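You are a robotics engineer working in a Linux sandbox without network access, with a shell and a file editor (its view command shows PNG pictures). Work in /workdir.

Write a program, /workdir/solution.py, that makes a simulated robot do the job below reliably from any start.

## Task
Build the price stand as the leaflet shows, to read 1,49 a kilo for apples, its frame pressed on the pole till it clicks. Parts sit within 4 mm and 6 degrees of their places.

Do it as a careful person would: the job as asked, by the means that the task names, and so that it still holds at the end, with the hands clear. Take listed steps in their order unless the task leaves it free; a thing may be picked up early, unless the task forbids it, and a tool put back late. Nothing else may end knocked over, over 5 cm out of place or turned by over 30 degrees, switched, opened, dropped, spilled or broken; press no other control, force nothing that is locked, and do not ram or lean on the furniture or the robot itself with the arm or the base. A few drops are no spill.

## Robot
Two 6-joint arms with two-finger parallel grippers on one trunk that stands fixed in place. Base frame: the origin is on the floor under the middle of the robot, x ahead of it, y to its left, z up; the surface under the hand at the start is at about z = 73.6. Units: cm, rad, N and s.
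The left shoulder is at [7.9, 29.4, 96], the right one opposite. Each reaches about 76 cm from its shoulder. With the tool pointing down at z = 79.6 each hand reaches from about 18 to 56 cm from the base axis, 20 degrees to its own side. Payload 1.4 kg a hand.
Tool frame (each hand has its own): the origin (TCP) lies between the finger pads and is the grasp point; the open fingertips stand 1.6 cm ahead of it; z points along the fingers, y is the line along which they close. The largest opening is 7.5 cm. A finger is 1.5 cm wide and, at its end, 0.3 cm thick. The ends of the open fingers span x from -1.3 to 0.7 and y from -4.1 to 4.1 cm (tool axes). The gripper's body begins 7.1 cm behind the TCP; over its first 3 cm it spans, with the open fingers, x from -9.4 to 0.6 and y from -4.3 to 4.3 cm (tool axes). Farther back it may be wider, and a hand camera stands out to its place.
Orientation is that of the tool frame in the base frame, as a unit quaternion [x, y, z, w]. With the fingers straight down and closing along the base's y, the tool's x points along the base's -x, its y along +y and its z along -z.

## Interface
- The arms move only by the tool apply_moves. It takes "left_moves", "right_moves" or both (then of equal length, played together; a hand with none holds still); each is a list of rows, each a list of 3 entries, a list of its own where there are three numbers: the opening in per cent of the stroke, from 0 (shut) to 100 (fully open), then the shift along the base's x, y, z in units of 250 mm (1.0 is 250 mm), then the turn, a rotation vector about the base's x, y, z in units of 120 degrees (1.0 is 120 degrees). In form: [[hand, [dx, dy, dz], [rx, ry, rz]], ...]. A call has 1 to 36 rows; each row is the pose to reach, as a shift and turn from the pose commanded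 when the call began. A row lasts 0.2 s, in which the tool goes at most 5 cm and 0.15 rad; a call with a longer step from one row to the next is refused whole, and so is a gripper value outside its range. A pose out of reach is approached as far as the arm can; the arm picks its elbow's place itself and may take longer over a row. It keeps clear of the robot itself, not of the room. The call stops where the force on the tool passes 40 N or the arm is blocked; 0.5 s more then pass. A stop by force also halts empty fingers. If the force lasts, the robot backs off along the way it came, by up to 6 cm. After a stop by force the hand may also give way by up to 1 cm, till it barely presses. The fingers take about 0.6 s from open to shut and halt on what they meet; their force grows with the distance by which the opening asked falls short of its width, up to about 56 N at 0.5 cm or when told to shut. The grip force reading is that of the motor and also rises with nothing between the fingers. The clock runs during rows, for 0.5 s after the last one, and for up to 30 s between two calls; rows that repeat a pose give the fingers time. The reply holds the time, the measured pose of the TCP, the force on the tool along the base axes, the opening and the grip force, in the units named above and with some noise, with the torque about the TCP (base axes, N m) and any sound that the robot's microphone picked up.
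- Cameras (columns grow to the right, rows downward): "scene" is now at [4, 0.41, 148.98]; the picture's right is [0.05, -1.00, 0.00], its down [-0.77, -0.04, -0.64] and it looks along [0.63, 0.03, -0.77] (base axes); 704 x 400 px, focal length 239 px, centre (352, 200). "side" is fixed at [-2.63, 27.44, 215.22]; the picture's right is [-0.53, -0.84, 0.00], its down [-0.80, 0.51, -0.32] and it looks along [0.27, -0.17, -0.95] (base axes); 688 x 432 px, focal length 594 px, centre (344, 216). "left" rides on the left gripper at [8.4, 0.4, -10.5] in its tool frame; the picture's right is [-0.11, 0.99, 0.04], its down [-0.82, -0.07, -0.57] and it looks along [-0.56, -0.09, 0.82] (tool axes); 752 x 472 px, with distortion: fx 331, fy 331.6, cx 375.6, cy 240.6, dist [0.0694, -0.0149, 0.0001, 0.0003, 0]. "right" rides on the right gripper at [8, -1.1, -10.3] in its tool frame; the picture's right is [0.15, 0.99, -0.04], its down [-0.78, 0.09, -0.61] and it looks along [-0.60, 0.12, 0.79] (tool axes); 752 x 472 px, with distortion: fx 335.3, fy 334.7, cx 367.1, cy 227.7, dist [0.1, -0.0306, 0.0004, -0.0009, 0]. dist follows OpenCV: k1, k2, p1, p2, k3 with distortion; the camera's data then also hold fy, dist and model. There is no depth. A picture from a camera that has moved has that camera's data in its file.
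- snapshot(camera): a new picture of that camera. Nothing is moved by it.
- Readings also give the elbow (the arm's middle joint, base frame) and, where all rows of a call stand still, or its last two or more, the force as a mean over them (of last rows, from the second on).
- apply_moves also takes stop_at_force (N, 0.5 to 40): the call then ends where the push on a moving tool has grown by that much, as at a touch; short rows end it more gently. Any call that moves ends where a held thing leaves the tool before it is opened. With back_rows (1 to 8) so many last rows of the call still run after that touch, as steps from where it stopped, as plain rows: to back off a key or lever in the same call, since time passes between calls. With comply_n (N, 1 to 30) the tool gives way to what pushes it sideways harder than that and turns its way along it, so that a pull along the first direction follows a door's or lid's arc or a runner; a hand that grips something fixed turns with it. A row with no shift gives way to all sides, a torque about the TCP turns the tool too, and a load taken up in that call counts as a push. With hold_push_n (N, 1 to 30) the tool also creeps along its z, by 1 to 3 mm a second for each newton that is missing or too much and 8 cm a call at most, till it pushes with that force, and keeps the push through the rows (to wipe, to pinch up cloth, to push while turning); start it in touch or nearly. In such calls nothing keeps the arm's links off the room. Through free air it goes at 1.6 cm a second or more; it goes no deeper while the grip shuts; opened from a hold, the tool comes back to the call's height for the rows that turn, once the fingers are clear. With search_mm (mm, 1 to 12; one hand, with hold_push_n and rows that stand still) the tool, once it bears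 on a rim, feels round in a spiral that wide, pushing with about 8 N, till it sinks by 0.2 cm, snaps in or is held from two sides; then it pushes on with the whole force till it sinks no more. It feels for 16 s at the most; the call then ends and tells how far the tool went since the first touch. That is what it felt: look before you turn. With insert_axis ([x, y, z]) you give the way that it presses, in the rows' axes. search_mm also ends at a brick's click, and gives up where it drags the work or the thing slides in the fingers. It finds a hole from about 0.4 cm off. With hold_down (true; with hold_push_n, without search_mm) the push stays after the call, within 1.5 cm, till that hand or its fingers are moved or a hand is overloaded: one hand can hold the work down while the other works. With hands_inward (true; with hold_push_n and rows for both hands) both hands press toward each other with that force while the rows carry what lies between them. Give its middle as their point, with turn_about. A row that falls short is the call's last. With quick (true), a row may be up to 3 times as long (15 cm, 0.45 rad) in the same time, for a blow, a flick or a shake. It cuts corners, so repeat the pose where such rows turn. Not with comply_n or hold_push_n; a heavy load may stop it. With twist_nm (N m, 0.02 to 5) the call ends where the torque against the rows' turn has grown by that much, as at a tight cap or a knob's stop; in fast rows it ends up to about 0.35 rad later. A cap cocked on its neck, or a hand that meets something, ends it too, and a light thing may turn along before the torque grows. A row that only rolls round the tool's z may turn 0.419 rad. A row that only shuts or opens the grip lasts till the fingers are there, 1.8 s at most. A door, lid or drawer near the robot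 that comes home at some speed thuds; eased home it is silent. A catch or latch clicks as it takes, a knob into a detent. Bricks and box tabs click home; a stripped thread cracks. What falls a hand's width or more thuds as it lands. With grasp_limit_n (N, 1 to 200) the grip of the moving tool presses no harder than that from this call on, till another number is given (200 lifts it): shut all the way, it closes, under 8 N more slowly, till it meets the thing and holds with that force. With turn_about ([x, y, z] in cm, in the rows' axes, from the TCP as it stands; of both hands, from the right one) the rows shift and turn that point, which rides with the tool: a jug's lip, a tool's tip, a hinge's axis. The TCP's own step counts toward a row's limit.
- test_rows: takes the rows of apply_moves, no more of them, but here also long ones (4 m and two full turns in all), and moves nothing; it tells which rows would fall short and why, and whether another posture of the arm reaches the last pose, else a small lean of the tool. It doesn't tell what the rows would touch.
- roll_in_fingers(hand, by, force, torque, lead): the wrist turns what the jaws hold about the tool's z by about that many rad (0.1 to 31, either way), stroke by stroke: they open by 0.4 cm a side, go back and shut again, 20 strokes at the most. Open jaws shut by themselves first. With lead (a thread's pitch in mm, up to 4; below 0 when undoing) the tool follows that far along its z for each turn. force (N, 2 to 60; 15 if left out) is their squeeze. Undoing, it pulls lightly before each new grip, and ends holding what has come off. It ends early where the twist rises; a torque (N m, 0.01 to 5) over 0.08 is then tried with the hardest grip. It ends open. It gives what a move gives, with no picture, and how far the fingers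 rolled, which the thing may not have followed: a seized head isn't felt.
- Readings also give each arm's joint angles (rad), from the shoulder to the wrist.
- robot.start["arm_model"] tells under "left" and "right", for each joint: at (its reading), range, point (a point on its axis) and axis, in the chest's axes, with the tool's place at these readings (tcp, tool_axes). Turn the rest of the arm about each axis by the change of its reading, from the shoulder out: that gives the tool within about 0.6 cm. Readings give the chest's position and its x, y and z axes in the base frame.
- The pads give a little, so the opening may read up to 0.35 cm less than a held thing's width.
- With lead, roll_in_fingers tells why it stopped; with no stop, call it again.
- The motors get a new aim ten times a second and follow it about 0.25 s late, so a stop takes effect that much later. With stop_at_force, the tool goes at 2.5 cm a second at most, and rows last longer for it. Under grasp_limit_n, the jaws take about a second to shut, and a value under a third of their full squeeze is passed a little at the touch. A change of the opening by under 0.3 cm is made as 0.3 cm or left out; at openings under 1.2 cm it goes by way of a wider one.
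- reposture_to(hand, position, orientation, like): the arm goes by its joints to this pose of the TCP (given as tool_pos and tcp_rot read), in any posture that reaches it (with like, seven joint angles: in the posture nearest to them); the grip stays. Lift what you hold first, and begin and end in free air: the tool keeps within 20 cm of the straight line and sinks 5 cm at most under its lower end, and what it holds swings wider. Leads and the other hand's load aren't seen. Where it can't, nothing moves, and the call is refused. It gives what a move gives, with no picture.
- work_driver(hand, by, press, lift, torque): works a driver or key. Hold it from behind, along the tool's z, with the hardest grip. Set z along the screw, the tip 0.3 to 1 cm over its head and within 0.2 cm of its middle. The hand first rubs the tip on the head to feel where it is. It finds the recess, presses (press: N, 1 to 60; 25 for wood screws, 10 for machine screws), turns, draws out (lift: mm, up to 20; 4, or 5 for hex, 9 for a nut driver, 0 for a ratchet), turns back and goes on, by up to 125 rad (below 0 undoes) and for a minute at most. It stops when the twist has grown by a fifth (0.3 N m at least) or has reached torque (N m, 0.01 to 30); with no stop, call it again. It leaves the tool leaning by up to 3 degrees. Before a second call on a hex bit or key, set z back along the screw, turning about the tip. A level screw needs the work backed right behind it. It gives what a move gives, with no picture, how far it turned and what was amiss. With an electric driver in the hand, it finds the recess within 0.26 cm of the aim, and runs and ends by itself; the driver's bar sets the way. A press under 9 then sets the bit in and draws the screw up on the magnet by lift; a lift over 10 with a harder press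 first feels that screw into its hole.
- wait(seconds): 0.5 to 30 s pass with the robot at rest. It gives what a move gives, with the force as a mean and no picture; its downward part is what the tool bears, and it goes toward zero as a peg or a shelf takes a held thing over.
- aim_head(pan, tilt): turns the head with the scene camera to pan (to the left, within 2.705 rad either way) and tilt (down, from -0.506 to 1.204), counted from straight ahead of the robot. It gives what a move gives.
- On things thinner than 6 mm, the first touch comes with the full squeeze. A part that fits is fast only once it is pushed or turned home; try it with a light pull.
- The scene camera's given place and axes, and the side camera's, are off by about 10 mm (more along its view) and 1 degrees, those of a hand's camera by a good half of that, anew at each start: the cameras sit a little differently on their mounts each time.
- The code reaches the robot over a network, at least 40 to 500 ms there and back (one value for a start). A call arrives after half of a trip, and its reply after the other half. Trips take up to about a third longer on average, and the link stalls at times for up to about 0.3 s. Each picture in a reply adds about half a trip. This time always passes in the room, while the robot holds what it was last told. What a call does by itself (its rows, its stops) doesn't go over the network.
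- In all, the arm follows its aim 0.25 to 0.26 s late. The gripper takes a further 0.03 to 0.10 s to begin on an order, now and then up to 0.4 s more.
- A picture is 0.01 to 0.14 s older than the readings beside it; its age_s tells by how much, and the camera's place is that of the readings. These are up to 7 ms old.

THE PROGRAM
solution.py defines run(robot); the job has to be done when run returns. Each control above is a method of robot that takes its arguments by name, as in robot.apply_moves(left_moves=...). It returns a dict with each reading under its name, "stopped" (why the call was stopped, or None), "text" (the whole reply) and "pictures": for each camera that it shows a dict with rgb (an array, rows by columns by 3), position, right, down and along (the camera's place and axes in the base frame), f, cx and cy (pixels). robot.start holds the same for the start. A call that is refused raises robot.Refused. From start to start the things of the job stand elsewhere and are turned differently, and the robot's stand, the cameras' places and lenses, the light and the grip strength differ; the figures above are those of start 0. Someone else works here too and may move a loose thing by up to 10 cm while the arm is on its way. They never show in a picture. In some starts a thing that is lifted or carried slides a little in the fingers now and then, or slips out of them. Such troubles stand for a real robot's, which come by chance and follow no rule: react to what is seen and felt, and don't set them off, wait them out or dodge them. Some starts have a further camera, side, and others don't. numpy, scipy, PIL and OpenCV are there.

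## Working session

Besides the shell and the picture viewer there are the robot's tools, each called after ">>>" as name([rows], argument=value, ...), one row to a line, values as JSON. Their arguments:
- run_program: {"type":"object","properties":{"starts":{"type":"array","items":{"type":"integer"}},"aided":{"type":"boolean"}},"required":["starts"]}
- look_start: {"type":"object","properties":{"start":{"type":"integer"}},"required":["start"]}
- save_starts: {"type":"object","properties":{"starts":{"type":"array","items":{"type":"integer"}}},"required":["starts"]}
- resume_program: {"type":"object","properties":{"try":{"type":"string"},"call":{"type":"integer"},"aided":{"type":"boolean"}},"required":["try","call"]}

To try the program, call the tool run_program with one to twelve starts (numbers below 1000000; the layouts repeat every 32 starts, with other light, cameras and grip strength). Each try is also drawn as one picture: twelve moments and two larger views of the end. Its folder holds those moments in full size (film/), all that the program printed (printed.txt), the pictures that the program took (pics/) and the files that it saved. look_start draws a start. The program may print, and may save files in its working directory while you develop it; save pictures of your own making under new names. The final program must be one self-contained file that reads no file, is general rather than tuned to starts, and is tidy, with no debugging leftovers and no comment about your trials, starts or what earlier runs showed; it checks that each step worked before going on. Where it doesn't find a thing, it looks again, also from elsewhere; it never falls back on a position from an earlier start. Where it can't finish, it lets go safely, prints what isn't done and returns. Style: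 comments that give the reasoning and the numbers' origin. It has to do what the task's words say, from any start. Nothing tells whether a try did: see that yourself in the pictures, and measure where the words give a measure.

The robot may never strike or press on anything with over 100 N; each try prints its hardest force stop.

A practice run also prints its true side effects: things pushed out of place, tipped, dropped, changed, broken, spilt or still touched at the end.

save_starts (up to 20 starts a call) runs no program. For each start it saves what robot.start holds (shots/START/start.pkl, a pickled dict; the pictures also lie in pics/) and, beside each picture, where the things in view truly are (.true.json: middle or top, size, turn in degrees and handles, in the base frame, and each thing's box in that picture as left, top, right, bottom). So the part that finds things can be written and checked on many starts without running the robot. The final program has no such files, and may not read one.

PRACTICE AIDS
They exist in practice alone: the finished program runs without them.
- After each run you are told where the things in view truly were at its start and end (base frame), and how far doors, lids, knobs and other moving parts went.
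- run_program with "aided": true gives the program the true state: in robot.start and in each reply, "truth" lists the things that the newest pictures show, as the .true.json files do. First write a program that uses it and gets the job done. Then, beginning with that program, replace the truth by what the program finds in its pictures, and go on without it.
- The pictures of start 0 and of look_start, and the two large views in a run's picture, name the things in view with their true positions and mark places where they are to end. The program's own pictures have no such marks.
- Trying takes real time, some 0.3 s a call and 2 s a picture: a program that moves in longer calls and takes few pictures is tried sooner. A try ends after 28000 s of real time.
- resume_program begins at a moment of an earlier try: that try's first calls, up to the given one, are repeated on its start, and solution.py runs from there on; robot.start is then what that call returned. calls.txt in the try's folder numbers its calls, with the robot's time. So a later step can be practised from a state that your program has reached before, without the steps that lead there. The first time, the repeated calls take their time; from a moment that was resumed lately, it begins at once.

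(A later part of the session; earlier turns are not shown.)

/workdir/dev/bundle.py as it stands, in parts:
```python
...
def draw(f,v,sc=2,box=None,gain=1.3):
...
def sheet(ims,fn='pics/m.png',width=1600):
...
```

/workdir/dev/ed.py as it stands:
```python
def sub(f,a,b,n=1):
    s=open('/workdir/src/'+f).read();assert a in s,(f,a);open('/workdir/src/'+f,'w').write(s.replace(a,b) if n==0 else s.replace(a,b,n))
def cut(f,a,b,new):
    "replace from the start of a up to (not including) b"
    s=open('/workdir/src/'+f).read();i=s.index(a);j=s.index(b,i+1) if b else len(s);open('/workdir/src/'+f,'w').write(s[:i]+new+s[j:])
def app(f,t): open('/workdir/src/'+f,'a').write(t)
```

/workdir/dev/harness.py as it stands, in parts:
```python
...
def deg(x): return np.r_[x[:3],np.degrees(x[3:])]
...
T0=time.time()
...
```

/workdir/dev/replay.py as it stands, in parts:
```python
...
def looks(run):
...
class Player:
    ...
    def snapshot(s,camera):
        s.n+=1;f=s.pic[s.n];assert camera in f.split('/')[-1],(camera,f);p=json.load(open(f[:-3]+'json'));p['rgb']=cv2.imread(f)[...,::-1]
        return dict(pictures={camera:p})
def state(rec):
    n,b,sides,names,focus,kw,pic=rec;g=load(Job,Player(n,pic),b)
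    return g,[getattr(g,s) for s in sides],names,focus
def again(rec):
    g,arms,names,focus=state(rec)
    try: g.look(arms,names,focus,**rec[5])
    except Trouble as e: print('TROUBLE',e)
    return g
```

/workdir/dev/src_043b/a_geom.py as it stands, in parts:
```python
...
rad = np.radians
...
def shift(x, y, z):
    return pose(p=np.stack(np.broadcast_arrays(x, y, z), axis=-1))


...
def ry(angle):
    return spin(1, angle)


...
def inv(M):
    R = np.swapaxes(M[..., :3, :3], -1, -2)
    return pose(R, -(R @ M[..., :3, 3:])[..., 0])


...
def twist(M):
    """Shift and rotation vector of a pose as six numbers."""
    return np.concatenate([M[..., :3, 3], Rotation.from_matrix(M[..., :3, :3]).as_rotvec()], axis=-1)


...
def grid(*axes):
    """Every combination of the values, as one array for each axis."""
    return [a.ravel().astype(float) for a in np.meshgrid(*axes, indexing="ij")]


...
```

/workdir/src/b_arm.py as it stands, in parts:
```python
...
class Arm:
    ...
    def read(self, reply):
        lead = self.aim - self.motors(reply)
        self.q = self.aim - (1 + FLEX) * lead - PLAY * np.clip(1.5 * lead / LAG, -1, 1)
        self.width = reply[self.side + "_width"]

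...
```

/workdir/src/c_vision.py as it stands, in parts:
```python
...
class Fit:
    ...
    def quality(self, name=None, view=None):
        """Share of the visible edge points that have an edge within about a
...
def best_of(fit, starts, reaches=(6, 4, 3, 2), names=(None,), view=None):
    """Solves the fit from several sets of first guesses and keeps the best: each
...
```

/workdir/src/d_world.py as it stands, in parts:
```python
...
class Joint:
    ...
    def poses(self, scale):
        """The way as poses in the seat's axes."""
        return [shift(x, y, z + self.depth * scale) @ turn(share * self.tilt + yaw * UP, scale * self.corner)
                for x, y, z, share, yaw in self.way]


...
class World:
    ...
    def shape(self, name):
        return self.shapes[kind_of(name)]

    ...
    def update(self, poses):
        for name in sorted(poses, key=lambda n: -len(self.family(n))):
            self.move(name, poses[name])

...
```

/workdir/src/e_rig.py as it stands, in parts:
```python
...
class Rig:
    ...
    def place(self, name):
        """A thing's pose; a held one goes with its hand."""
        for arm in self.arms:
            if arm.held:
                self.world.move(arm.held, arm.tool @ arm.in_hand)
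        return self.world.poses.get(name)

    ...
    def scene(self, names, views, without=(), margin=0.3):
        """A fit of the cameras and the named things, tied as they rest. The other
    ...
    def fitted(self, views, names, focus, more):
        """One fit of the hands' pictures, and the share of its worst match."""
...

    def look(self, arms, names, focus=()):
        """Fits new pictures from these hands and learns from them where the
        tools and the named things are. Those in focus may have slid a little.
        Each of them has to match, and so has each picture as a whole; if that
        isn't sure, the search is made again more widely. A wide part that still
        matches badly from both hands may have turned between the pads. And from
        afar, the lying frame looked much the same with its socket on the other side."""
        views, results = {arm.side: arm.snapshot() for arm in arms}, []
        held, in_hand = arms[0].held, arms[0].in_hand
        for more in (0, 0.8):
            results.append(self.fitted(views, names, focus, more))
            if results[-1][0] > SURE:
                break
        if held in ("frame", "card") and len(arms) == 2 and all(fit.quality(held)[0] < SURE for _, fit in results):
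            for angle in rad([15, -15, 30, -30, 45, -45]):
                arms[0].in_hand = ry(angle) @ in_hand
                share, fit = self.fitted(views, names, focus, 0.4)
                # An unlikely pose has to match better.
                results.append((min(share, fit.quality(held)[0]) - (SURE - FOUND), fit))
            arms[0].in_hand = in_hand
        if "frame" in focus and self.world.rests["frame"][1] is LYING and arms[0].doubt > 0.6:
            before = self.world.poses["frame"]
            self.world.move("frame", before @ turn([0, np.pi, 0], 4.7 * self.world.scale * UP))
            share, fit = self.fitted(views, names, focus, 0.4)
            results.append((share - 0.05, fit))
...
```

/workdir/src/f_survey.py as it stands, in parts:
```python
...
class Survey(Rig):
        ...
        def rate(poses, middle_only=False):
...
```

```bash
cd /workdir && cp -r src dev/src_051 && cat > /tmp/e.py <<'E'
exec(open('/workdir/dev/ed.py').read())
sub('e_rig.py','''            for angle in rad([15, -15, 30, -30, 45, -45]):
                arms[0].in_hand = ry(angle) @ in_hand
''','''            for arms[0].in_hand in self.slips(arms[0], views, names):
''')
sub('e_rig.py','''    def look(self, arms, names, focus=()):''','''    def slips(self, arm, views, names):
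        """The likeliest other poses of a part between the pads: slid by up to 2.4 cm,
        and turned by up to 52 degrees."""
        fit, located = self.scene(names, views), self.fitted(views, [n for n in names if n != arm.held], (), 0.8)[1]
        fit.poses.update(located.poses)
        tool, found = fit.poses[arm.side] @ inv(arm.mount), []
        x, z, angles = grid(*[np.linspace(-2.4, 2.4, 33)] * 2, rad(range(-7, 8)))
        for angle in rad(range(-45, 46, 15)):
            fit.poses[arm.held], poses = tool @ ry(angle) @ arm.in_hand, shift(x, 0, z) @ ry(angle + angles) @ arm.in_hand
            rates = fit.rate(arm.held, tool @ poses)
            for _ in range(4):
                i = np.argmax(rates)
                found.append((rates[i], poses[i]))
                rates[np.hypot(x - x[i], z - z[i]) < 0.7] = 0
        return [M for _, M in sorted(found, key=lambda option: -option[0])[:6]]

    def look(self, arms, names, focus=()):''')
sub('e_rig.py',"may have turned between the pads.","may have slipped between the pads.")
E
python3 /tmp/e.py; cat > /tmp/t.py <<'E'
exec(open('/workdir/dev/replay.py').read())
L=looks('051_start486')
for n in (107,118,129,140):
    rec=L[n];g,arms,names,focus=state(rec);t=time.time()
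    g=again(rec);print(n,g.shares,inv(g.left.in_hand)[:3,3],'%.1f'%(time.time()-t))
E
python3 /tmp/t.py
```

```text
TROUBLE the frame and the pole can't be seen where expected
107 [0.32, 0.45, 0.45, 0.26, 0.3, 0.3, 0.43, 0.41] [0.04 0.01 5.48] 23.3
TROUBLE the frame and the pole can't be seen where expected
118 [0.31, 0.45, 0.34, 0.38, 0.36, 0.28, 0.19, 0.36] [0.04 0.01 5.48] 20.8
TROUBLE the frame and the pole can't be seen where expected
129 [0.47, 0.47, 0.39, 0.33, 0.21, 0.22, 0.44, 0.27] [0.04 0.01 5.48] 21.0
140 [0.47, 0.46, 0.36, 0.36, 0.22, 0.34, 0.51, 0.14] [-1.16 -0.08  4.23] 22.6
```

```bash
cd /workdir && cat > /tmp/t.py <<'E'
exec(open('/workdir/dev/replay.py').read())
L=looks('051_start486');ims=[]
for n in (107,140):
    rec=L[n];g,arms,names,focus=state(rec);t=time.time()
    views={a.side:a.snapshot() for a in arms};a=arms[0];ih=a.in_hand;res=[]
    for M in g.slips(a,views,names):
        a.in_hand=M;s,fit=g.fitted(views,names,focus,0.4)
        new=inv(fit.poses[a.side]@inv(a.mount))@fit.poses['frame'];res.append((s,fit))
        print(n,inv(M)[:3,3],round(s,2),{k:[round(float(fit.quality(k,v)[0]),2) for v in views] for k in names},deg(twist(new@inv(ih))),inv(new)[:3,3],deg(twist(inv(a.camera)@fit.poses[a.side])))
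    fit=max(res,key=lambda r:r[0])[1]
    ims+=[draw(fit,v,2,True) for v in views]
    print(a.offsets,arms[1].offsets,len(a.sightings),deg(twist(a.error)),deg(twist(a.usual)))
sheet(ims,'/workdir/pics/m.png',1800)
E
python3 /tmp/t.py
```

```text
107 [-0.7   0.02  4.31] 0.5 {'foot': [0.91, 0.89], 'pole': [0.22, 0.71], 'frame': [0.42, 0.53]} [ 1.08 -0.02 -0.91 -0.68  3.46  0.35] [-0.71 -0.    4.28] [-0.1  -0.12  0.3  -1.17 -0.66 -1.33]
107 [-0.72  0.02  5.39] 0.41 {'foot': [0.33, 0.9], 'pole': [0.0, 0.72], 'frame': [0.44, 0.59]} [ 0.37 -0.02  0.36 -0.48  2.55  0.46] [-0.43 -0.01  5.7 ] [-0.76  0.3  -1.16  0.14  1.98 -0.76]
107 [-0.81  0.02  4.51] 0.62 {'foot': [0.95, 0.9], 'pole': [0.0, 0.72], 'frame': [0.54, 0.66]} [ 1.54 -0.15 -0.76 -3.22  2.34 -0.67] [-1.18 -0.07  4.26] [ 0.11  0.41  0.29  0.01 -1.13 -1.27]
107 [0.04 0.01 4.39] 0.47 {'foot': [0.53, 0.9], 'pole': [0.42, 0.71], 'frame': [0.45, 0.53]} [ 0.47  0.02 -1.17 -0.48  3.35  0.07] [-0.06  0.04  4.22] [-0.26 -0.55  0.22 -0.99 -0.42 -1.19]
107 [-0.89  0.02  3.45] 0.44 {'foot': [0.95, 0.9], 'pole': [0.0, 0.72], 'frame': [0.48, 0.4]} [ 1.78 -0.03 -1.89 -0.3   0.31  0.19] [-0.96 -0.01  3.08] [-0.06  0.19  0.38 -0.42 -0.72 -1.04]
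107 [-0.94  0.02  3.71] 0.55 {'foot': [0.83, 0.9], 'pole': [0.01, 0.72], 'frame': [0.44, 0.63]} [ 1.15 -0.15 -1.17 -2.75  3.92 -0.28] [-0.71 -0.08  4.02] [-0.02 -0.26  0.44 -1.43 -0.76 -1.26]
[ 0.01 -0.01 -0.   -0.01  0.04  0.  ] [ 0.   -0.   -0.01 -0.02 -0.02 -0.  ] 6 [ 0.13  0.09 -0.13 -0.64 -0.41 -0.08] [ 0.13  0.09 -0.13 -0.64 -0.41 -0.08]
140 [-1.13  0.02  4.28] 0.51 {'foot': [0.95, 0.89], 'pole': [0.0, 0.67], 'frame': [0.46, 0.52]} [ 1.52 -0.03 -0.75 -0.49  2.16  0.25] [-1.16 -0.    4.27] [ 0.01  0.08  0.23 -0.   -1.19 -1.32]
140 [-0.4   0.01  4.39] 0.49 {'foot': [0.79, 0.87], 'pole': [0.0, 0.66], 'frame': [0.42, 0.52]} [ 0.89 -0.03 -0.91 -0.41  3.33  0.42] [-0.53 -0.01  4.34] [-0.28 -0.55  0.25 -1.39 -0.54 -1.55]
140 [ 2.78 -0.02  4.32] 0.37 {'foot': [0.91, 0.89], 'pole': [0.0, 0.68], 'frame': [0.41, 0.33]} [-2.22 -0.   -2.   -0.38  2.59  0.28] [ 2.78 -0.    4.29] [ 0.03  0.05  0.21  0.04 -1.28 -0.7 ]
140 [0.37 0.01 5.44] 0.51 {'foot': [0.39, 0.89], 'pole': [0.0, 0.67], 'frame': [0.54, 0.6]} [-0.41  0.07  0.1  -0.71  2.25 -0.33] [0.39 0.07 5.71] [-0.83 -0.62 -1.4   0.13  1.33 -0.43]
140 [-1.15  0.02  3.97] 0.63 {'foot': [0.96, 0.89], 'pole': [0.0, 0.67], 'frame': [0.55, 0.68]} [ 1.52 -0.14 -0.72 -3.09  1.98 -0.84] [-1.16 -0.06  4.29] [ 0.08  0.08  0.21  0.02 -1.35 -1.23]
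140 [-0.05  0.01  4.39] 0.31 {'foot': [0.95, 0.89], 'pole': [0.0, 0.67], 'frame': [0.38, 0.22]} [ 0.32 -0.01 -1.04 -0.31 13.36  0.46] [-0.14 -0.    4.4 ] [ 0.07  0.15  0.17  0.16 -1.37 -1.15]
[ 0.01 -0.01 -0.   -0.01  0.04  0.  ] [ 0.   -0.   -0.01 -0.02 -0.02 -0.  ] 6 [ 0.13  0.09 -0.13 -0.64 -0.41 -0.08] [ 0.13  0.09 -0.13 -0.64 -0.41 -0.08]
```

View /workdir/pics/m.png

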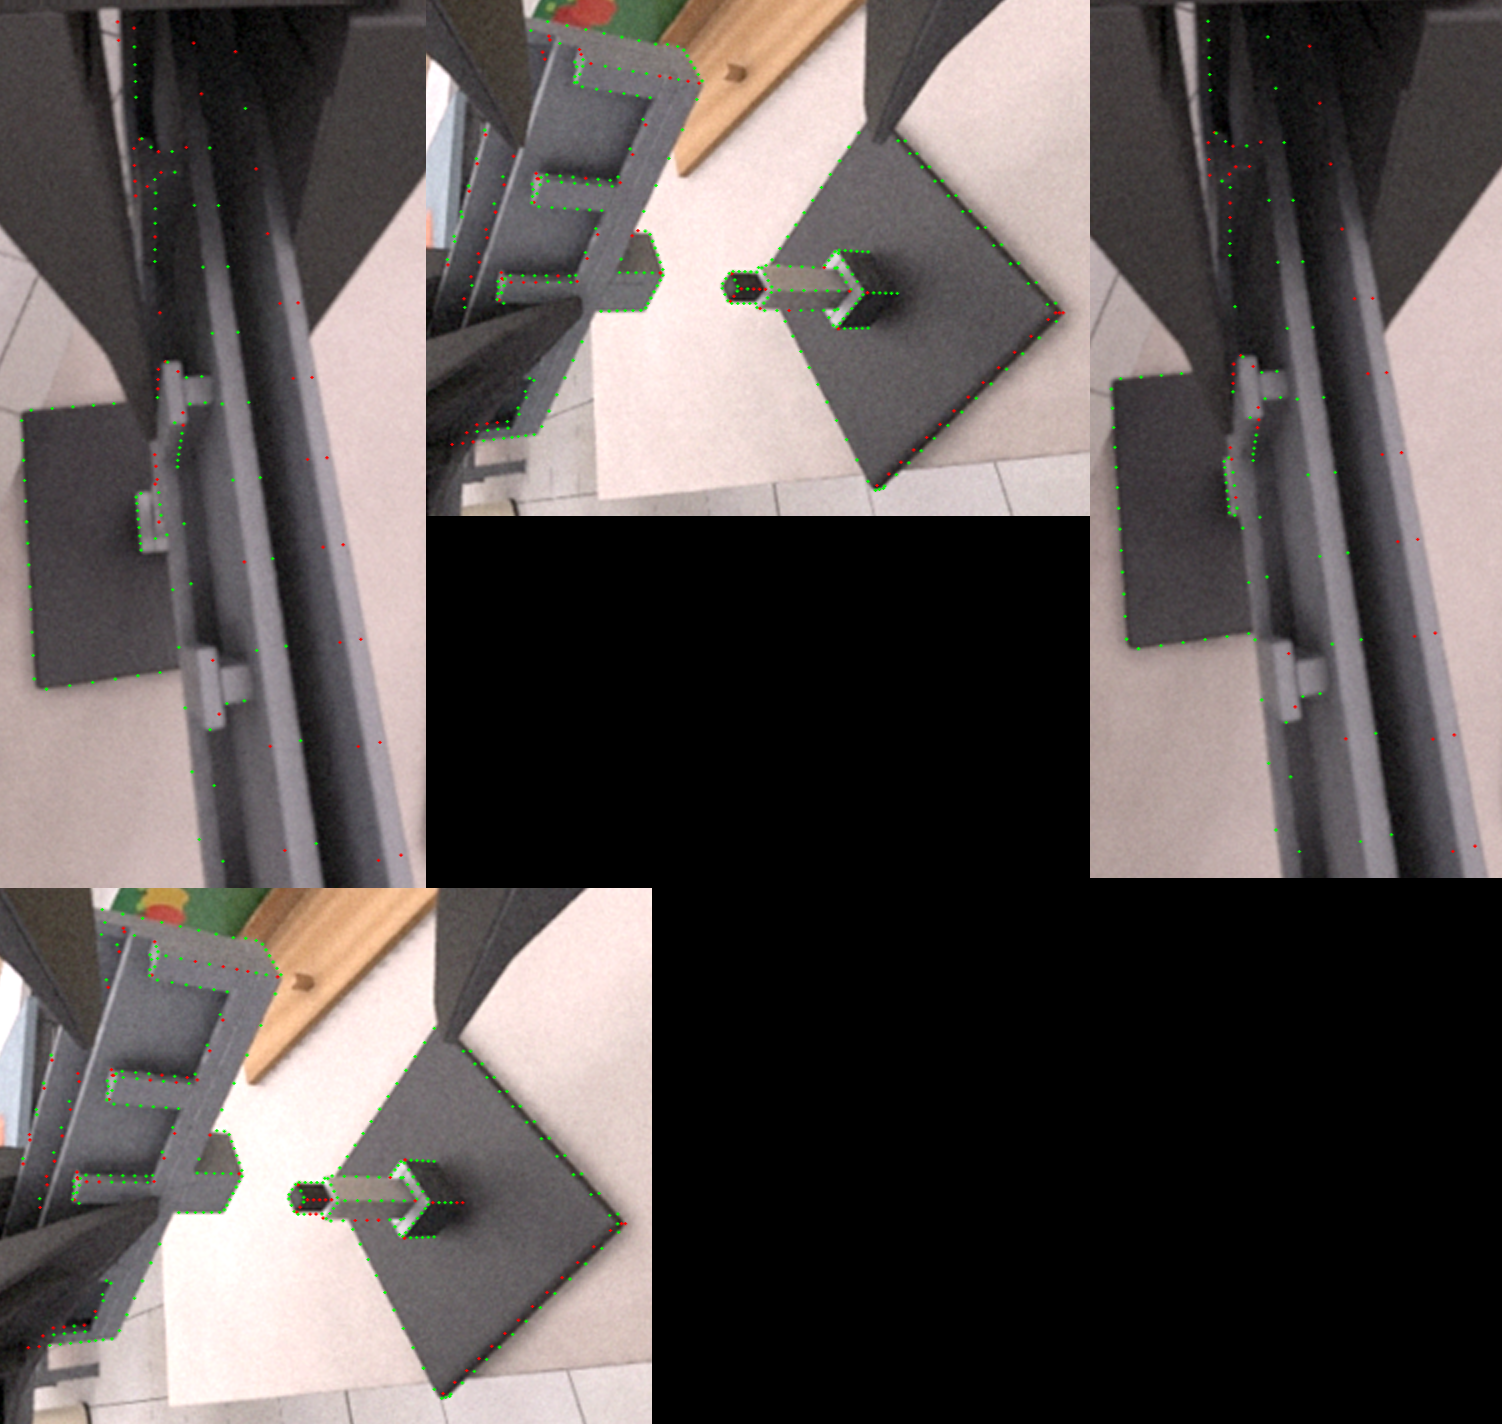

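```bash
cd /workdir && cat > /tmp/t.py <<'E'
exec(open('/workdir/dev/replay.py').read())
L=looks('051_start486');ims=[]
for n in (86,89,92):
    rec=L[n];g,arms,names,focus=state(rec);t=time.time()
    views={a.side:a.snapshot() for a in arms};a=arms[0];e=a.error;res=[];P=g.place('frame');T=a.tool
    for dx,dz in itertools.product((0,-0.6,-1.2,-1.8),(0,-0.6,-1.2,-1.8)):
        a.error=e;a.error=e@inv(T)@P@shift(dx,0,dz)@inv(P)@T
        s,fit=g.fitted(views,names,focus,0)
        new=inv(fit.poses['frame'])@fit.poses[a.side]@inv(a.mount);res.append((s,fit))
        print(n,dx,dz,round(s,2),deg(twist(new@inv(inv(P)@T)))[3:],(new-inv(P)@T)[:3,3])
    fit=max(res,key=lambda r:r[0])[1]
    ims+=[draw(fit,'left',2,True),draw(res[0][1],'left',2,True)]
sheet(ims,'/workdir/pics/m.png',1800)
E
python3 /tmp/t.py; sed -n 1,110p src/d_world.py
```

```text
86 0 0 0.44 [ 0.57  0.84 -0.67] [ 0.62 -1.   -0.09]
86 0 -0.6 0.48 [ 0.9  -2.48 -1.08] [-0.41 -1.34 -1.02]
86 0 -1.2 0.41 [ 1.03 -1.65 -0.67] [ 0.34 -1.08  0.48]
86 0 -1.8 0.56 [ 0.75  1.52 -0.89] [-0.05 -0.93 -0.76]
86 -0.6 0 0.46 [ 0.94 -1.19 -1.05] [ 0.06 -1.03 -0.15]
86 -0.6 -0.6 0.51 [ 0.87 -0.37 -1.07] [-0.23 -1.34 -0.79]
86 -0.6 -1.2 0.6 [ 0.99  0.34 -1.03] [-0.15 -0.92 -0.86]
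86 -0.6 -1.8 0.49 [ 0.84  0.65 -1.07] [-0.15 -1.35 -0.69]
86 -1.2 0 0.45 [-0.98  1.69 -0.89] [ 0.22 -1.14  0.81]
86 -1.2 -0.6 0.51 [ 0.88 -0.42 -1.07] [-0.23 -1.34 -0.8 ]
86 -1.2 -1.2 0.45 [-1.09  1.8  -0.9 ] [ 0.21 -1.12  0.72]
86 -1.2 -1.8 0.61 [ 1.    0.35 -1.03] [-0.15 -0.92 -0.86]
86 -1.8 0 0.42 [-0.55 -3.62 -0.85] [-0.33 -1.21  0.49]
86 -1.8 -0.6 0.6 [ 1.01  0.25 -1.03] [-0.16 -0.92 -0.85]
86 -1.8 -1.2 0.6 [ 1.    0.31 -1.03] [-0.16 -0.92 -0.85]
86 -1.8 -1.8 0.48 [-2.2   0.1  -0.96] [-0.84 -0.55 -2.09]
89 0 0 0.36 [0.49 0.08 0.93] [ 0.16 -0.27 -0.21]
89 0 -0.6 0.33 [0.41 0.32 1.7 ] [-0.14 -0.23 -0.55]
89 0 -1.2 0.43 [-2.12 -0.52 -0.07] [-0.1  -0.03 -1.17]
89 0 -1.8 0.27 [-0.87 -0.34 -0.09] [ 0.01  0.01 -1.8 ]
89 -0.6 0 0.31 [-0.17 -0.27  2.31] [-0.42 -0.32  0.04]
89 -0.6 -0.6 0.37 [ 1.98 -0.17  1.54] [-0.46 -0.32 -0.57]
89 -0.6 -1.2 0.36 [0.77 0.27 0.04] [-0.53 -0.09 -0.97]
89 -0.6 -1.8 0.47 [-2.59 -0.31 -0.13] [-0.59 -0.01 -1.36]
89 -1.2 0 0.36 [2.02 0.52 1.12] [-1.1 -0.3 -0.1]
89 -1.2 -0.6 0.37 [ 1.32 -0.26 -0.17] [-1.12 -0.14 -0.58]
89 -1.2 -1.2 0.3 [0.76 0.19 0.18] [-1.12 -0.05 -1.17]
89 -1.2 -1.8 0.41 [2.35 0.26 1.42] [-1.36 -0.32 -1.74]
89 -1.8 0 0.52 [-0.86  0.13  0.01] [-1.56 -0.14 -0.07]
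89 -1.8 -0.6 0.34 [2.05 0.33 1.25] [-1.56 -0.29 -0.83]
89 -1.8 -1.2 0.36 [1.28 0.15 1.18] [-1.76 -0.2  -1.24]
89 -1.8 -1.8 0.32 [ 1.27 -0.05  1.35] [-1.85 -0.19 -1.8 ]
92 0 0 0.51 [-0.66  0.11  0.12] [ 0.09 -0.18 -0.06]
92 0 -0.6 0.44 [ 0.32 -0.07  0.74] [ 0.11 -0.15 -0.39]
92 0 -1.2 0.39 [-0.43  0.17  0.09] [ 0.06 -0.06 -0.84]
92 0 -1.8 0.47 [ 0.68  0.07 -0.04] [ 0.16 -0.18 -2.05]
92 -0.6 0 0.4 [0.63 1.13 0.69] [-0.34 -0.17  0.09]
92 -0.6 -0.6 0.37 [ 0.71 -0.25 -0.08] [-0.56 -0.08 -0.53]
92 -0.6 -1.2 0.41 [-0.32  0.   -0.07] [-0.55 -0.07 -0.8 ]
92 -0.6 -1.8 0.47 [-0.25 -0.2  -0.4 ] [-0.57 -0.11 -1.69]
92 -1.2 0 0.35 [ 0.48 -0.06  0.23] [-1.23  0.07 -0.02]
92 -1.2 -0.6 0.42 [1.62 0.4  1.4 ] [-0.86 -0.12 -0.43]
92 -1.2 -1.2 0.42 [1.49 0.22 1.45] [-0.99 -0.09 -1.03]
92 -1.2 -1.8 0.41 [1.24 0.57 0.41] [-1.07 -0.25 -1.66]
92 -1.8 0 0.47 [-0.69 -0.29  0.24] [-1.47 -0.19 -0.02]
92 -1.8 -0.6 0.38 [ 1.59 -0.29 -0.35] [-1.59 -0.02 -0.61]
92 -1.8 -1.2 0.39 [ 1.21 -0.03 -0.33] [-1.7   0.01 -1.04]
92 -1.8 -1.8 0.41 [0.3  0.67 0.11] [-1.81 -0.23 -1.92]
# ---------------------------------------------------------------- the things
# Boxes (x0, x1, y0, y1, z0, z1, rounding), measured by fitting them to close
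# pictures. All parts share one scale, which is found at each start. A part's
# origin is the middle of its bottom; its front looks along -y.

def block(x, y, z0, z1, rounding=0.03, at=(0, 0)):
    return [[at[0] - x, at[0] + x, at[1] - y, at[1] + y, z0, z1, rounding]]


def ring(outer, inner, z0, z1, at=(0, 0)):
    (X, Y), (x, y) = outer, inner
    return [b for s in (-1, 1) for b in block((X - x) / 2, Y, z0, z1, at=(at[0] + s * (X + x) / 2, at[1]))
            + block(x, (Y - y) / 2, z0, z1, at=(at[0], at[1] + s * (Y + y) / 2))]


def frame_boxes():
    """Socket, floor, back wall, middle wall, front lip, then the posts."""
    boxes = [[-9.45, 9.45, *b] for b in ([-1.08, 1.1, 2, 2.75], [0.65, 0.94, 2.75, 7.4],
                                         [-0.26, 0.16, 2.75, 6.63], [-1.08, -0.77, 2.75, 3.3])]
    for x in (-4.6, 0, 4.6):
        boxes += [[x - 0.245, x + 0.245, -0.77, -0.26, 2.75, 5.82], [x - 0.55, x + 0.55, -1.08, -0.77, 3.3, 5.82]]
    for s in (-1, 1):
        boxes += [[*sorted([s * 9.45, s * inner]), *b] for inner, b in (
            (9.05, [0.16, 0.65, 2.75, 7.4]), (9.0, [-0.77, -0.26, 2.75, 5.82]), (8.65, [-1.08, -0.77, 3.3, 5.82]))]
    return ring((1.09, 1.09), (0.535, 0.535), 0, 2) + [b + [0.04] for b in boxes]


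SLOTS = [(x, y) for y in (-4, 4) for x in (-7.2, 0, 7.2)]
POLE_HOLDER, CARD_HOLDER, PEG = (11.3, 0), (-3, 4.25), (-3, -3.57)
PLATES = ("foot", "board", "rack")
BOXES = {
    "foot": block(6.5, 6.5, 0, 0.8, 0.37) + ring((1.297, 1.297), (0.735, 0.735), 0.8, 3.19),
    "pole": block(0.7, 0.7, 0, 7, 0.05) + block(0.5, 0.5, 7, 8.6, 0.1),
    "frame": frame_boxes(),
    "tile": block(2, 0.2, 0, 5.8),
    "card": block(9, 0.2, 0, 12.5),
    "board": block(13.5, 6, 0, 1, 0.17) + ring((9.75, 0.78), (9.25, 0.3), 1, 3.35, CARD_HOLDER)
    + ring((1.6, 1.6), (0.85, 0.85), 1, 3, POLE_HOLDER) + block(0.5, 0.5, 1, 2.6, at=PEG),
    "rack": block(10.5, 6, 0, 1, 0.18) + [b for at in SLOTS for b in ring((2.65, 0.77), (2.18, 0.32), 1, 2.8, at)],
    "leaflet": block(21, 0.2, 0, 28) + [[-20.1, 20.1, -0.25, 0, z - 0.05, z + 0.05, 0] for z in (0.9, 12.9, 25)]
    + [[x - 0.05, x + 0.05, -0.25, 0, 0.9, 25, 0] for x in np.linspace(-20.1, 20.1, 5)],     # its printed lines
}
# Fewer and fuller boxes, for keeping clear.
HULLS = {
    **BOXES,
    "foot": BOXES["foot"][:1] + block(1.3, 1.3, 0.8, 3.2),
    "frame": block(1.09, 1.09, 0, 2) + block(9.45, 1.09, 2, 5.82) + block(9.45, 0.6, 5.82, 7.4, at=(0, 0.34)),
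    "board": BOXES["board"][:1] + BOXES["board"][-1:] + block(9.75, 0.78, 1, 3.35, at=CARD_HOLDER)
    + block(1.6, 1.6, 1, 3, at=POLE_HOLDER),
    "rack": BOXES["rack"][:1] + [b for at in SLOTS for b in block(2.65, 0.77, 1, 2.8, at=at)],
    "leaflet": block(21.5, 7, 0, 28.5, at=(0, 6.3)),
}
# The robot's own platform, the mast of its head and the feet of its arms.
TRUNK = [[-12, 16.7, -45, 45, 60, 89.5], [-9, 3, -5, 5, 89, 160], [2, 10, 26, 34, 89, 97], [2, 10, -34, -26, 89, 97]]


class Joint:
    """Where a part belongs: its seat on its parent, that deep under the rim.

    The fits have half a millimetre of play, less than the arms can hit. So a part
    finds the opening by touch, on a `way` of x, y, height over the rim, share of
    the tilt about its corner, and yaw. The way overshoots by some millimetres,
    which the soft arm takes up."""

    def __init__(self, parent, seat, depth, way, corner=0, tilt=(0, 0)):
        self.parent, self.seat, self.depth = parent, seat, depth
        self.way, self.corner, self.tilt = way, vec(corner, 0, 0), vec(*tilt, 0)

    def poses(self, scale):
        """The way as poses in the seat's axes."""
        return [shift(x, y, z + self.depth * scale) @ turn(share * self.tilt + yaw * UP, scale * self.corner)
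                for x, y, z, share, yaw in self.way]


def pocket(x):
    """A tile comes tilted and off to one side, slides down along the middle wall
    till its low corner is in, is drawn sideways against the post and set upright."""
    return Joint("frame", (x, -0.515, 2.75), 3.07, corner=-2, tilt=(0.04, -0.2), way=[
        (0.75, -0.3, 1.3, 1, -0.04), (0.75, -0.3, -0.15, 1, -0.04), (0.75, 0.6, -0.25, 1, -0.04),
        (0.6, 0.6, -0.65, 1, -0.04), (-0.7, 0.6, -0.7, 1, -0.04), (-0.7, 0.6, -0.65, 0.65, 0.04),
        (-0.4, 0.4, -1.2, 0, 0.02), (0, 0.1, -1.6, 0, 0)])


# A square peg rubs round on the rim, ever wider and harder, till it drops in.
SPIRAL = [(0, 0, 0.6, 0, 0), (0, 0, -0.25, 0, 0),
          *[(r * np.cos(15 * np.pi * r), r * np.sin(15 * np.pi * r), -0.1 - r, 0, 0) for r in np.linspace(0.2, 0.6, 19)],
          (0, 0, -0.7, 0, 0), (0, 0, -1.2, 0, 0)]
# In the leaflet's order.
JOINTS = {
    "foot": Joint("table", (0, 0, 0), 0, [(0, 0, 1.5, 0, 0)]),
    "pole": Joint("foot", (0, 0, 0.8), 2.39, SPIRAL),
    "frame": Joint("pole", (0, 0, 7), 1.6, SPIRAL),
    "tile one": pocket(-6.9), "tile four": pocket(-2.3), "tile nine": pocket(2.3), "tile kilo": pocket(6.9),
    # The card comes up against the tiles' backs, then slides down along the back wall.
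    "card": Joint("frame", (0, 0.405, 2.75), 4.65, corner=9, tilt=(0, 0.085), way=[
        (-0.8, 0.15, 1.8, 1, 0), (-0.8, 0.15, -0.2, 1, 0), (-0.8, -0.8, -0.3, 1, 0), (-0.8, -0.8, -0.9, 1, 0),
        (-0.8, 0.6, -0.95, 1, 0), (-0.8, 0.6, -1.4, 1, 0), (0.7, 0.5, -1.45, 1, 0), (0.5, 0.7, -1.7, 0, -0.02),
        (-0.4, 0.7, -1.9, 0, 0.02), (0, 0.2, -2.5, 0, 0)]),
}


def kind_of(name):
    return name.split()[0]


def lying(M):
    return M[2, 2] < 0.9


class World:
```

View /workdir/pics/m.png

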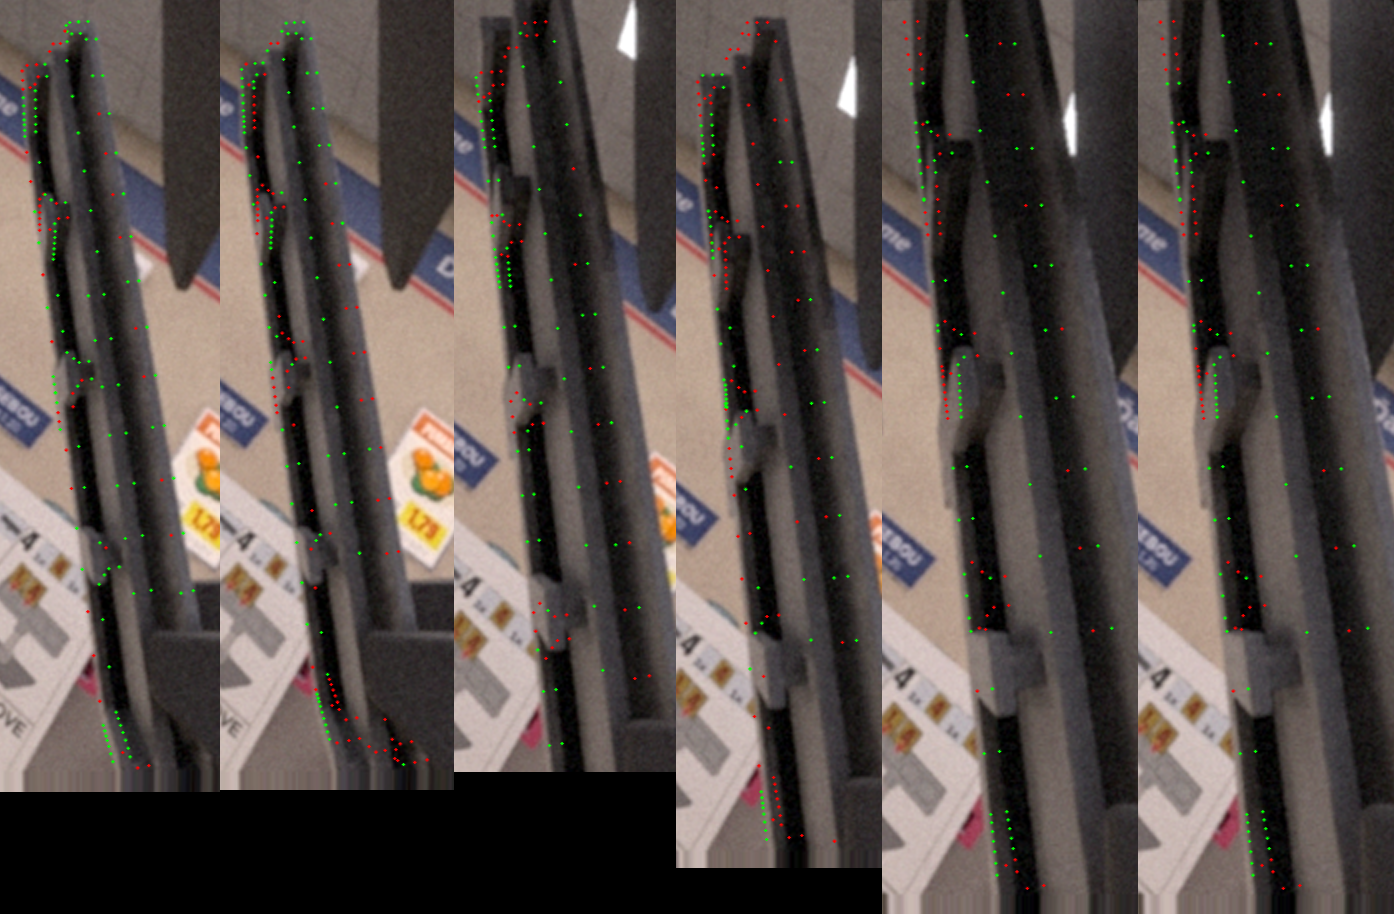

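```bash
cd /workdir && cat > dev/hand1.py <<'E'
# first looks of handovers: does a dense search in the part's plane find better fits?
exec(open('/workdir/dev/replay.py').read())
def planar(g,fit,name,v):
    views=fit.views;fit.views={v:views[v]};P=fit.poses[name];mid=g.world.shape(name).middle
    x,z,a=grid(*[np.linspace(-2,2,33)]*2,rad(np.arange(-5,5.1,1)))
    ch=P@shift(*mid)@shift(x,0,z)@ry(a)@shift(*-mid)
    r=fit.rate(name,ch);fit.views=views;st=[{}]
    for _ in range(5):
        i=r.argmax();st.append({v:P@inv(ch[i])@fit.poses[v]});r[np.hypot(x-x[i],z-z[i])<0.5]=0
    best_of(fit,st,(4,3,2),[name],v)
for d in sorted(sum((glob.glob(f'/workdir/runs/{p}*') for p in sys.argv[1:]),[])):
    try: L=looks(d.split('/')[-1])
    except Exception as e: continue
    for n,rec in L.items():
        if len(rec[2])==2 and rec[3] in(['frame'],['card']):
            g,arms,names,focus=state(rec)
            if arms[0].doubt<0.7: continue
            views={a.side:a.snapshot() for a in arms};a=arms[0];name=names[0];T0=inv(g.place(name))@a.tool
            rel=lambda fit:(inv(fit.poses[name])@fit.poses[a.side]@inv(a.mount)-T0)[:3,3]
            out=[]
            for more in (0,0.8):
                s,fit=g.fitted(views,names,focus,more);q0=fit.quality(name,a.side)[0];p0=rel(fit)
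                planar(g,fit,name,a.side);out+=['%.2f'%q0,p0,'> %.2f'%fit.quality(name,a.side)[0],rel(fit),'|']
            print(d[-3:],n,name,*out,flush=True)
E
(OMP_NUM_THREADS=1 python3 dev/hand1.py 051_ > /tmp/a.txt &  OMP_NUM_THREADS=1 python3 dev/hand1.py 049_ 044_start39 > /tmp/b.txt; wait); cat /tmp/a.txt /tmp/b.txt | sed -E 's/ +/ /g; s/\[ /[/g; s/ \]/]/g'
```

```text
486 86 frame 0.44 [0.62 -1. -0.09] > 0.45 [0.23 -1.05 -0.01] | 0.49 [0.84 -0.41 0.87] > 0.54 [0.93 -0.51 1.43] |
488 81 frame 0.72 [1.06 -0.11 0.9] > 0.79 [0.84 -0.18 0.38] | 0.79 [0.85 -0.18 0.37] > 0.80 [0.85 -0.18 0.37] |
490 82 frame 0.79 [-0.32 0.56 0.02] > 0.78 [-0.32 0.56 0.03] | 0.40 [1.19 -0.06 -1.35] > 0.43 [0.57 -0.15 1.57] |
490 287 card 0.66 [0.15 -0.29 -0.48] > 0.67 [0.17 -0.29 -0.47] | 0.66 [0.2 0.32 -0.21] > 0.64 [0.33 0.32 -0.19] |
494 83 frame 0.69 [0.57 -0.1 0.2] > 0.69 [0.56 -0.1 0.2] | 0.76 [0.69 -0.03 -0.04] > 0.72 [0.02 -0.15 0.45] |
497 65 frame 0.80 [0.04 -0.62 0.34] > 0.80 [0.04 -0.62 0.34] | 0.81 [0.04 -0.62 0.34] > 0.80 [0.04 -0.62 0.34] |
497 291 card 0.72 [-0.1 0.22 0.4] > 0.72 [-0.11 0.22 0.41] | 0.73 [-0.14 0.22 0.43] > 0.73 [-0.12 0.22 0.42] |
499 107 frame 0.75 [0.35 -0.45 0.28] > 0.69 [0.25 -0.56 0.77] | 0.75 [0.34 -0.45 0.28] > 0.69 [0.26 -0.56 0.77] |
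500 87 frame 0.61 [-0.51 -0.54 -1.] > 0.62 [-0.45 -0.55 -0.97] | 0.61 [-0.47 -0.77 -0.47] > 0.61 [-0.47 -0.77 -0.47] |
500 287 card 0.71 [-0.22 0.11 1.64] > 0.79 [-0.18 0.11 -0.44] | 0.52 [-0.25 0.73 -0.3] > 0.57 [-0.36 0.73 -1.03] |
503 64 frame 0.74 [-0.11 -0.72 0.53] > 0.76 [-0.08 -0.74 0.58] | 0.74 [-0.13 -0.7 0.5] > 0.76 [-0.08 -0.74 0.57] |
505 129 frame 0.78 [-0.31 -0.31 -0.39] > 0.78 [-0.31 -0.31 -0.39] | 0.78 [-0.31 -0.31 -0.38] > 0.78 [-0.31 -0.31 -0.39] |
505 329 card 0.81 [-0.12 0.51 -0.24] > 0.77 [-0.18 0.5 -0.56] | 0.81 [-0.12 0.51 -0.24] > 0.81 [-0.14 0.51 -0.26] |
510 209 frame 0.78 [0. -0.51 0.15] > 0.78 [0. -0.51 0.15] | 0.78 [0. -0.51 0.15] > 0.78 [0. -0.51 0.15] |
510 410 card 0.83 [-0.45 -0.07 -0.81] > 0.83 [-0.45 -0.07 -0.81] | 0.83 [-0.35 -0.07 -0.8] > 0.83 [-0.45 -0.07 -0.8] |
511 109 frame 0.74 [-0.12 -0.27 0.21] > 0.74 [-0.12 -0.27 0.21] | 0.74 [-0.11 -0.27 0.22] > 0.74 [-0.11 -0.27 0.22] |
390 81 frame 0.46 [0.35 -0.46 0.59] > 0.47 [-0.2 -0.5 -0.39] | 0.50 [0.07 -1.29 -0.06] > 0.50 [0.07 -1.29 -0.06] |
391 107 frame 0.81 [-0.18 -0.09 0.22] > 0.81 [-0.18 -0.09 0.22] | 0.81 [-0.19 -0.09 0.22] > 0.81 [-0.18 -0.09 0.22] |
394 78 frame 0.47 [0.53 -0.44 -0.45] > 0.50 [0.35 -0.37 0.63] | 0.64 [-0.11 1.01 0.53] > 0.77 [-0.34 1.04 0.64] |
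394 278 card 0.86 [-0.29 0.21 -0.25] > 0.83 [-0.29 0.19 0.01] | 0.85 [-0.31 0.2 0.01] > 0.84 [-0.29 0.2 0.01] |
396 95 frame 0.79 [-0.22 0.42 0.75] > 0.79 [-0.22 0.42 0.75] | 0.40 [0.61 -0.25 -0.52] > 0.51 [0.66 0.02 0.9] |
399 79 frame 0.84 [-0.15 -0.27 -0.23] > 0.83 [-0.15 -0.27 -0.23] | 0.84 [-0.15 -0.28 -0.22] > 0.84 [-0.15 -0.28 -0.22] |
399 263 card 0.85 [0. -0.1 -0.12] > 0.84 [0. -0.1 -0.12] | 0.79 [-0.01 -0.1 -0.06] > 0.83 [-0.33 -0.21 -0.24] |
399 288 card 0.89 [-0.35 -0. -0.11] > 0.89 [-0.34 -0. -0.11] | 0.89 [-0.35 -0. -0.11] > 0.89 [-0.34 -0. -0.11] |
399 310 card 0.72 [0.11 0.07 0.08] > 0.68 [0.1 0.07 0.07] | 0.70 [0.1 0.07 0.07] > 0.74 [-0.05 0.06 0.02] |
459 88 frame 0.71 [-0.26 0.57 0.05] > 0.63 [-0.49 0.48 0.38] | 0.71 [-0.26 0.57 0.05] > 0.63 [-0.55 0.48 0.43] |
461 88 frame 0.83 [-0.09 0.22 -0.29] > 0.83 [-0.09 0.22 -0.29] | 0.82 [-0.09 0.22 -0.29] > 0.82 [-0.09 0.22 -0.29] |
462 94 frame 0.35 [-0.02 -0.24 -0.81] > 0.33 [-0.03 -0.21 -0.83] | 0.28 [0.16 1.76 1.04] > 0.36 [1.57 1.71 1.55] |
462 104 frame 0.33 [0.2 -0.3 -0.35] > 0.33 [0.2 -0.3 -0.35] | 0.35 [0.07 0.07 0.02] > 0.35 [0.05 0.08 0.16] |
462 114 frame 0.31 [0.21 -0.25 -0.05] > 0.32 [0.71 -0.26 -0.72] | 0.31 [0.21 -0.25 -0.05] > 0.32 [0.71 -0.26 -0.72] |
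462 124 frame 0.23 [1.26 -0.29 0.52] > 0.23 [1.26 -0.3 0.53] | 0.22 [0. 0.19 0.07] > 0.22 [0.01 0.2 0.08] |
462 135 frame 0.34 [-0.41 0.08 -0.43] > 0.38 [-0.76 -0.07 -0.35] | 0.36 [0.52 -0.02 -0.54] > 0.40 [-0.76 -0.06 -0.39] |
462 145 frame 0.30 [-0.77 -0.29 -0.96] > 0.36 [-0.73 -0.3 -0.83] | 0.36 [-0.49 0.23 0.97] > 0.37 [-0.51 0.18 1.17] |
466 85 frame 0.74 [0.15 0. 0.06] > 0.74 [0.16 0. 0.06] | 0.75 [0.15 0.01 0.06] > 0.74 [0.16 0. 0.05] |
469 88 frame 0.75 [0.75 -0.24 -0.24] > 0.75 [0.75 -0.24 -0.24] | 0.75 [0.75 -0.24 -0.24] > 0.75 [0.75 -0.24 -0.24] |
470 88 frame 0.61 [-0.9 -0.04 0.06] > 0.61 [-0.9 -0.04 0.06] | 0.51 [-0.32 0.03 -0.26] > 0.61 [-0.9 -0.04 0.06] |
471 76 frame 0.75 [-0.27 0.02 0.5] > 0.75 [-0.27 0.02 0.5] | 0.75 [-0.27 0.02 0.5] > 0.75 [-0.27 0.02 0.5] |
471 348 card 0.87 [0.32 0.46 0.] > 0.87 [0.32 0.46 -0.] | 0.87 [0.32 0.46 0.] > 0.87 [0.32 0.46 0.] |
471 375 card 0.85 [0.17 -0.1 0.15] > 0.89 [0.2 -0.1 -0.03] | 0.89 [0.23 -0.1 0.14] > 0.88 [0.23 -0.1 -0.03] |
472 82 frame 0.61 [-0.22 -0. 0.54] > 0.74 [0.07 -0.04 0.29] | 0.74 [0.07 -0.04 0.29] > 0.74 [0.07 -0.04 0.29] |
474 101 frame 0.39 [0.69 0.02 -0.98] > 0.49 [1.34 0.15 0.14] | 0.44 [1.76 0.06 -0.31] > 0.49 [1.33 0.15 0.14] |
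474 113 frame 0.45 [1.18 0.82 -0.23] > 0.56 [0.59 0.71 -0.97] | 0.36 [1.02 0.45 -0.37] > 0.48 [1.2 0.29 0.26] |
474 125 frame 0.67 [1.17 -0.04 -1.01] > 0.67 [1.12 -0.08 -1.15] | 0.27 [0.47 -0.15 0.44] > 0.29 [2.11 -0.05 1.17] |
476 81 frame 0.72 [0.35 0.01 0.39] > 0.74 [0.45 0.01 0.02] | 0.72 [0.35 0.01 0.39] > 0.74 [0.45 0.01 0.02] |
477 89 frame 0.71 [-0.06 -0.1 0.3] > 0.70 [-0.06 -0.1 0.3] | 0.71 [-0.06 -0.11 0.31] > 0.71 [-0.06 -0.1 0.3] |
479 99 frame 0.74 [0.1 0.51 0.14] > 0.74 [0.1 0.51 0.14] | 0.74 [0.1 0.51 0.14] > 0.74 [0.1 0.51 0.14] |
```

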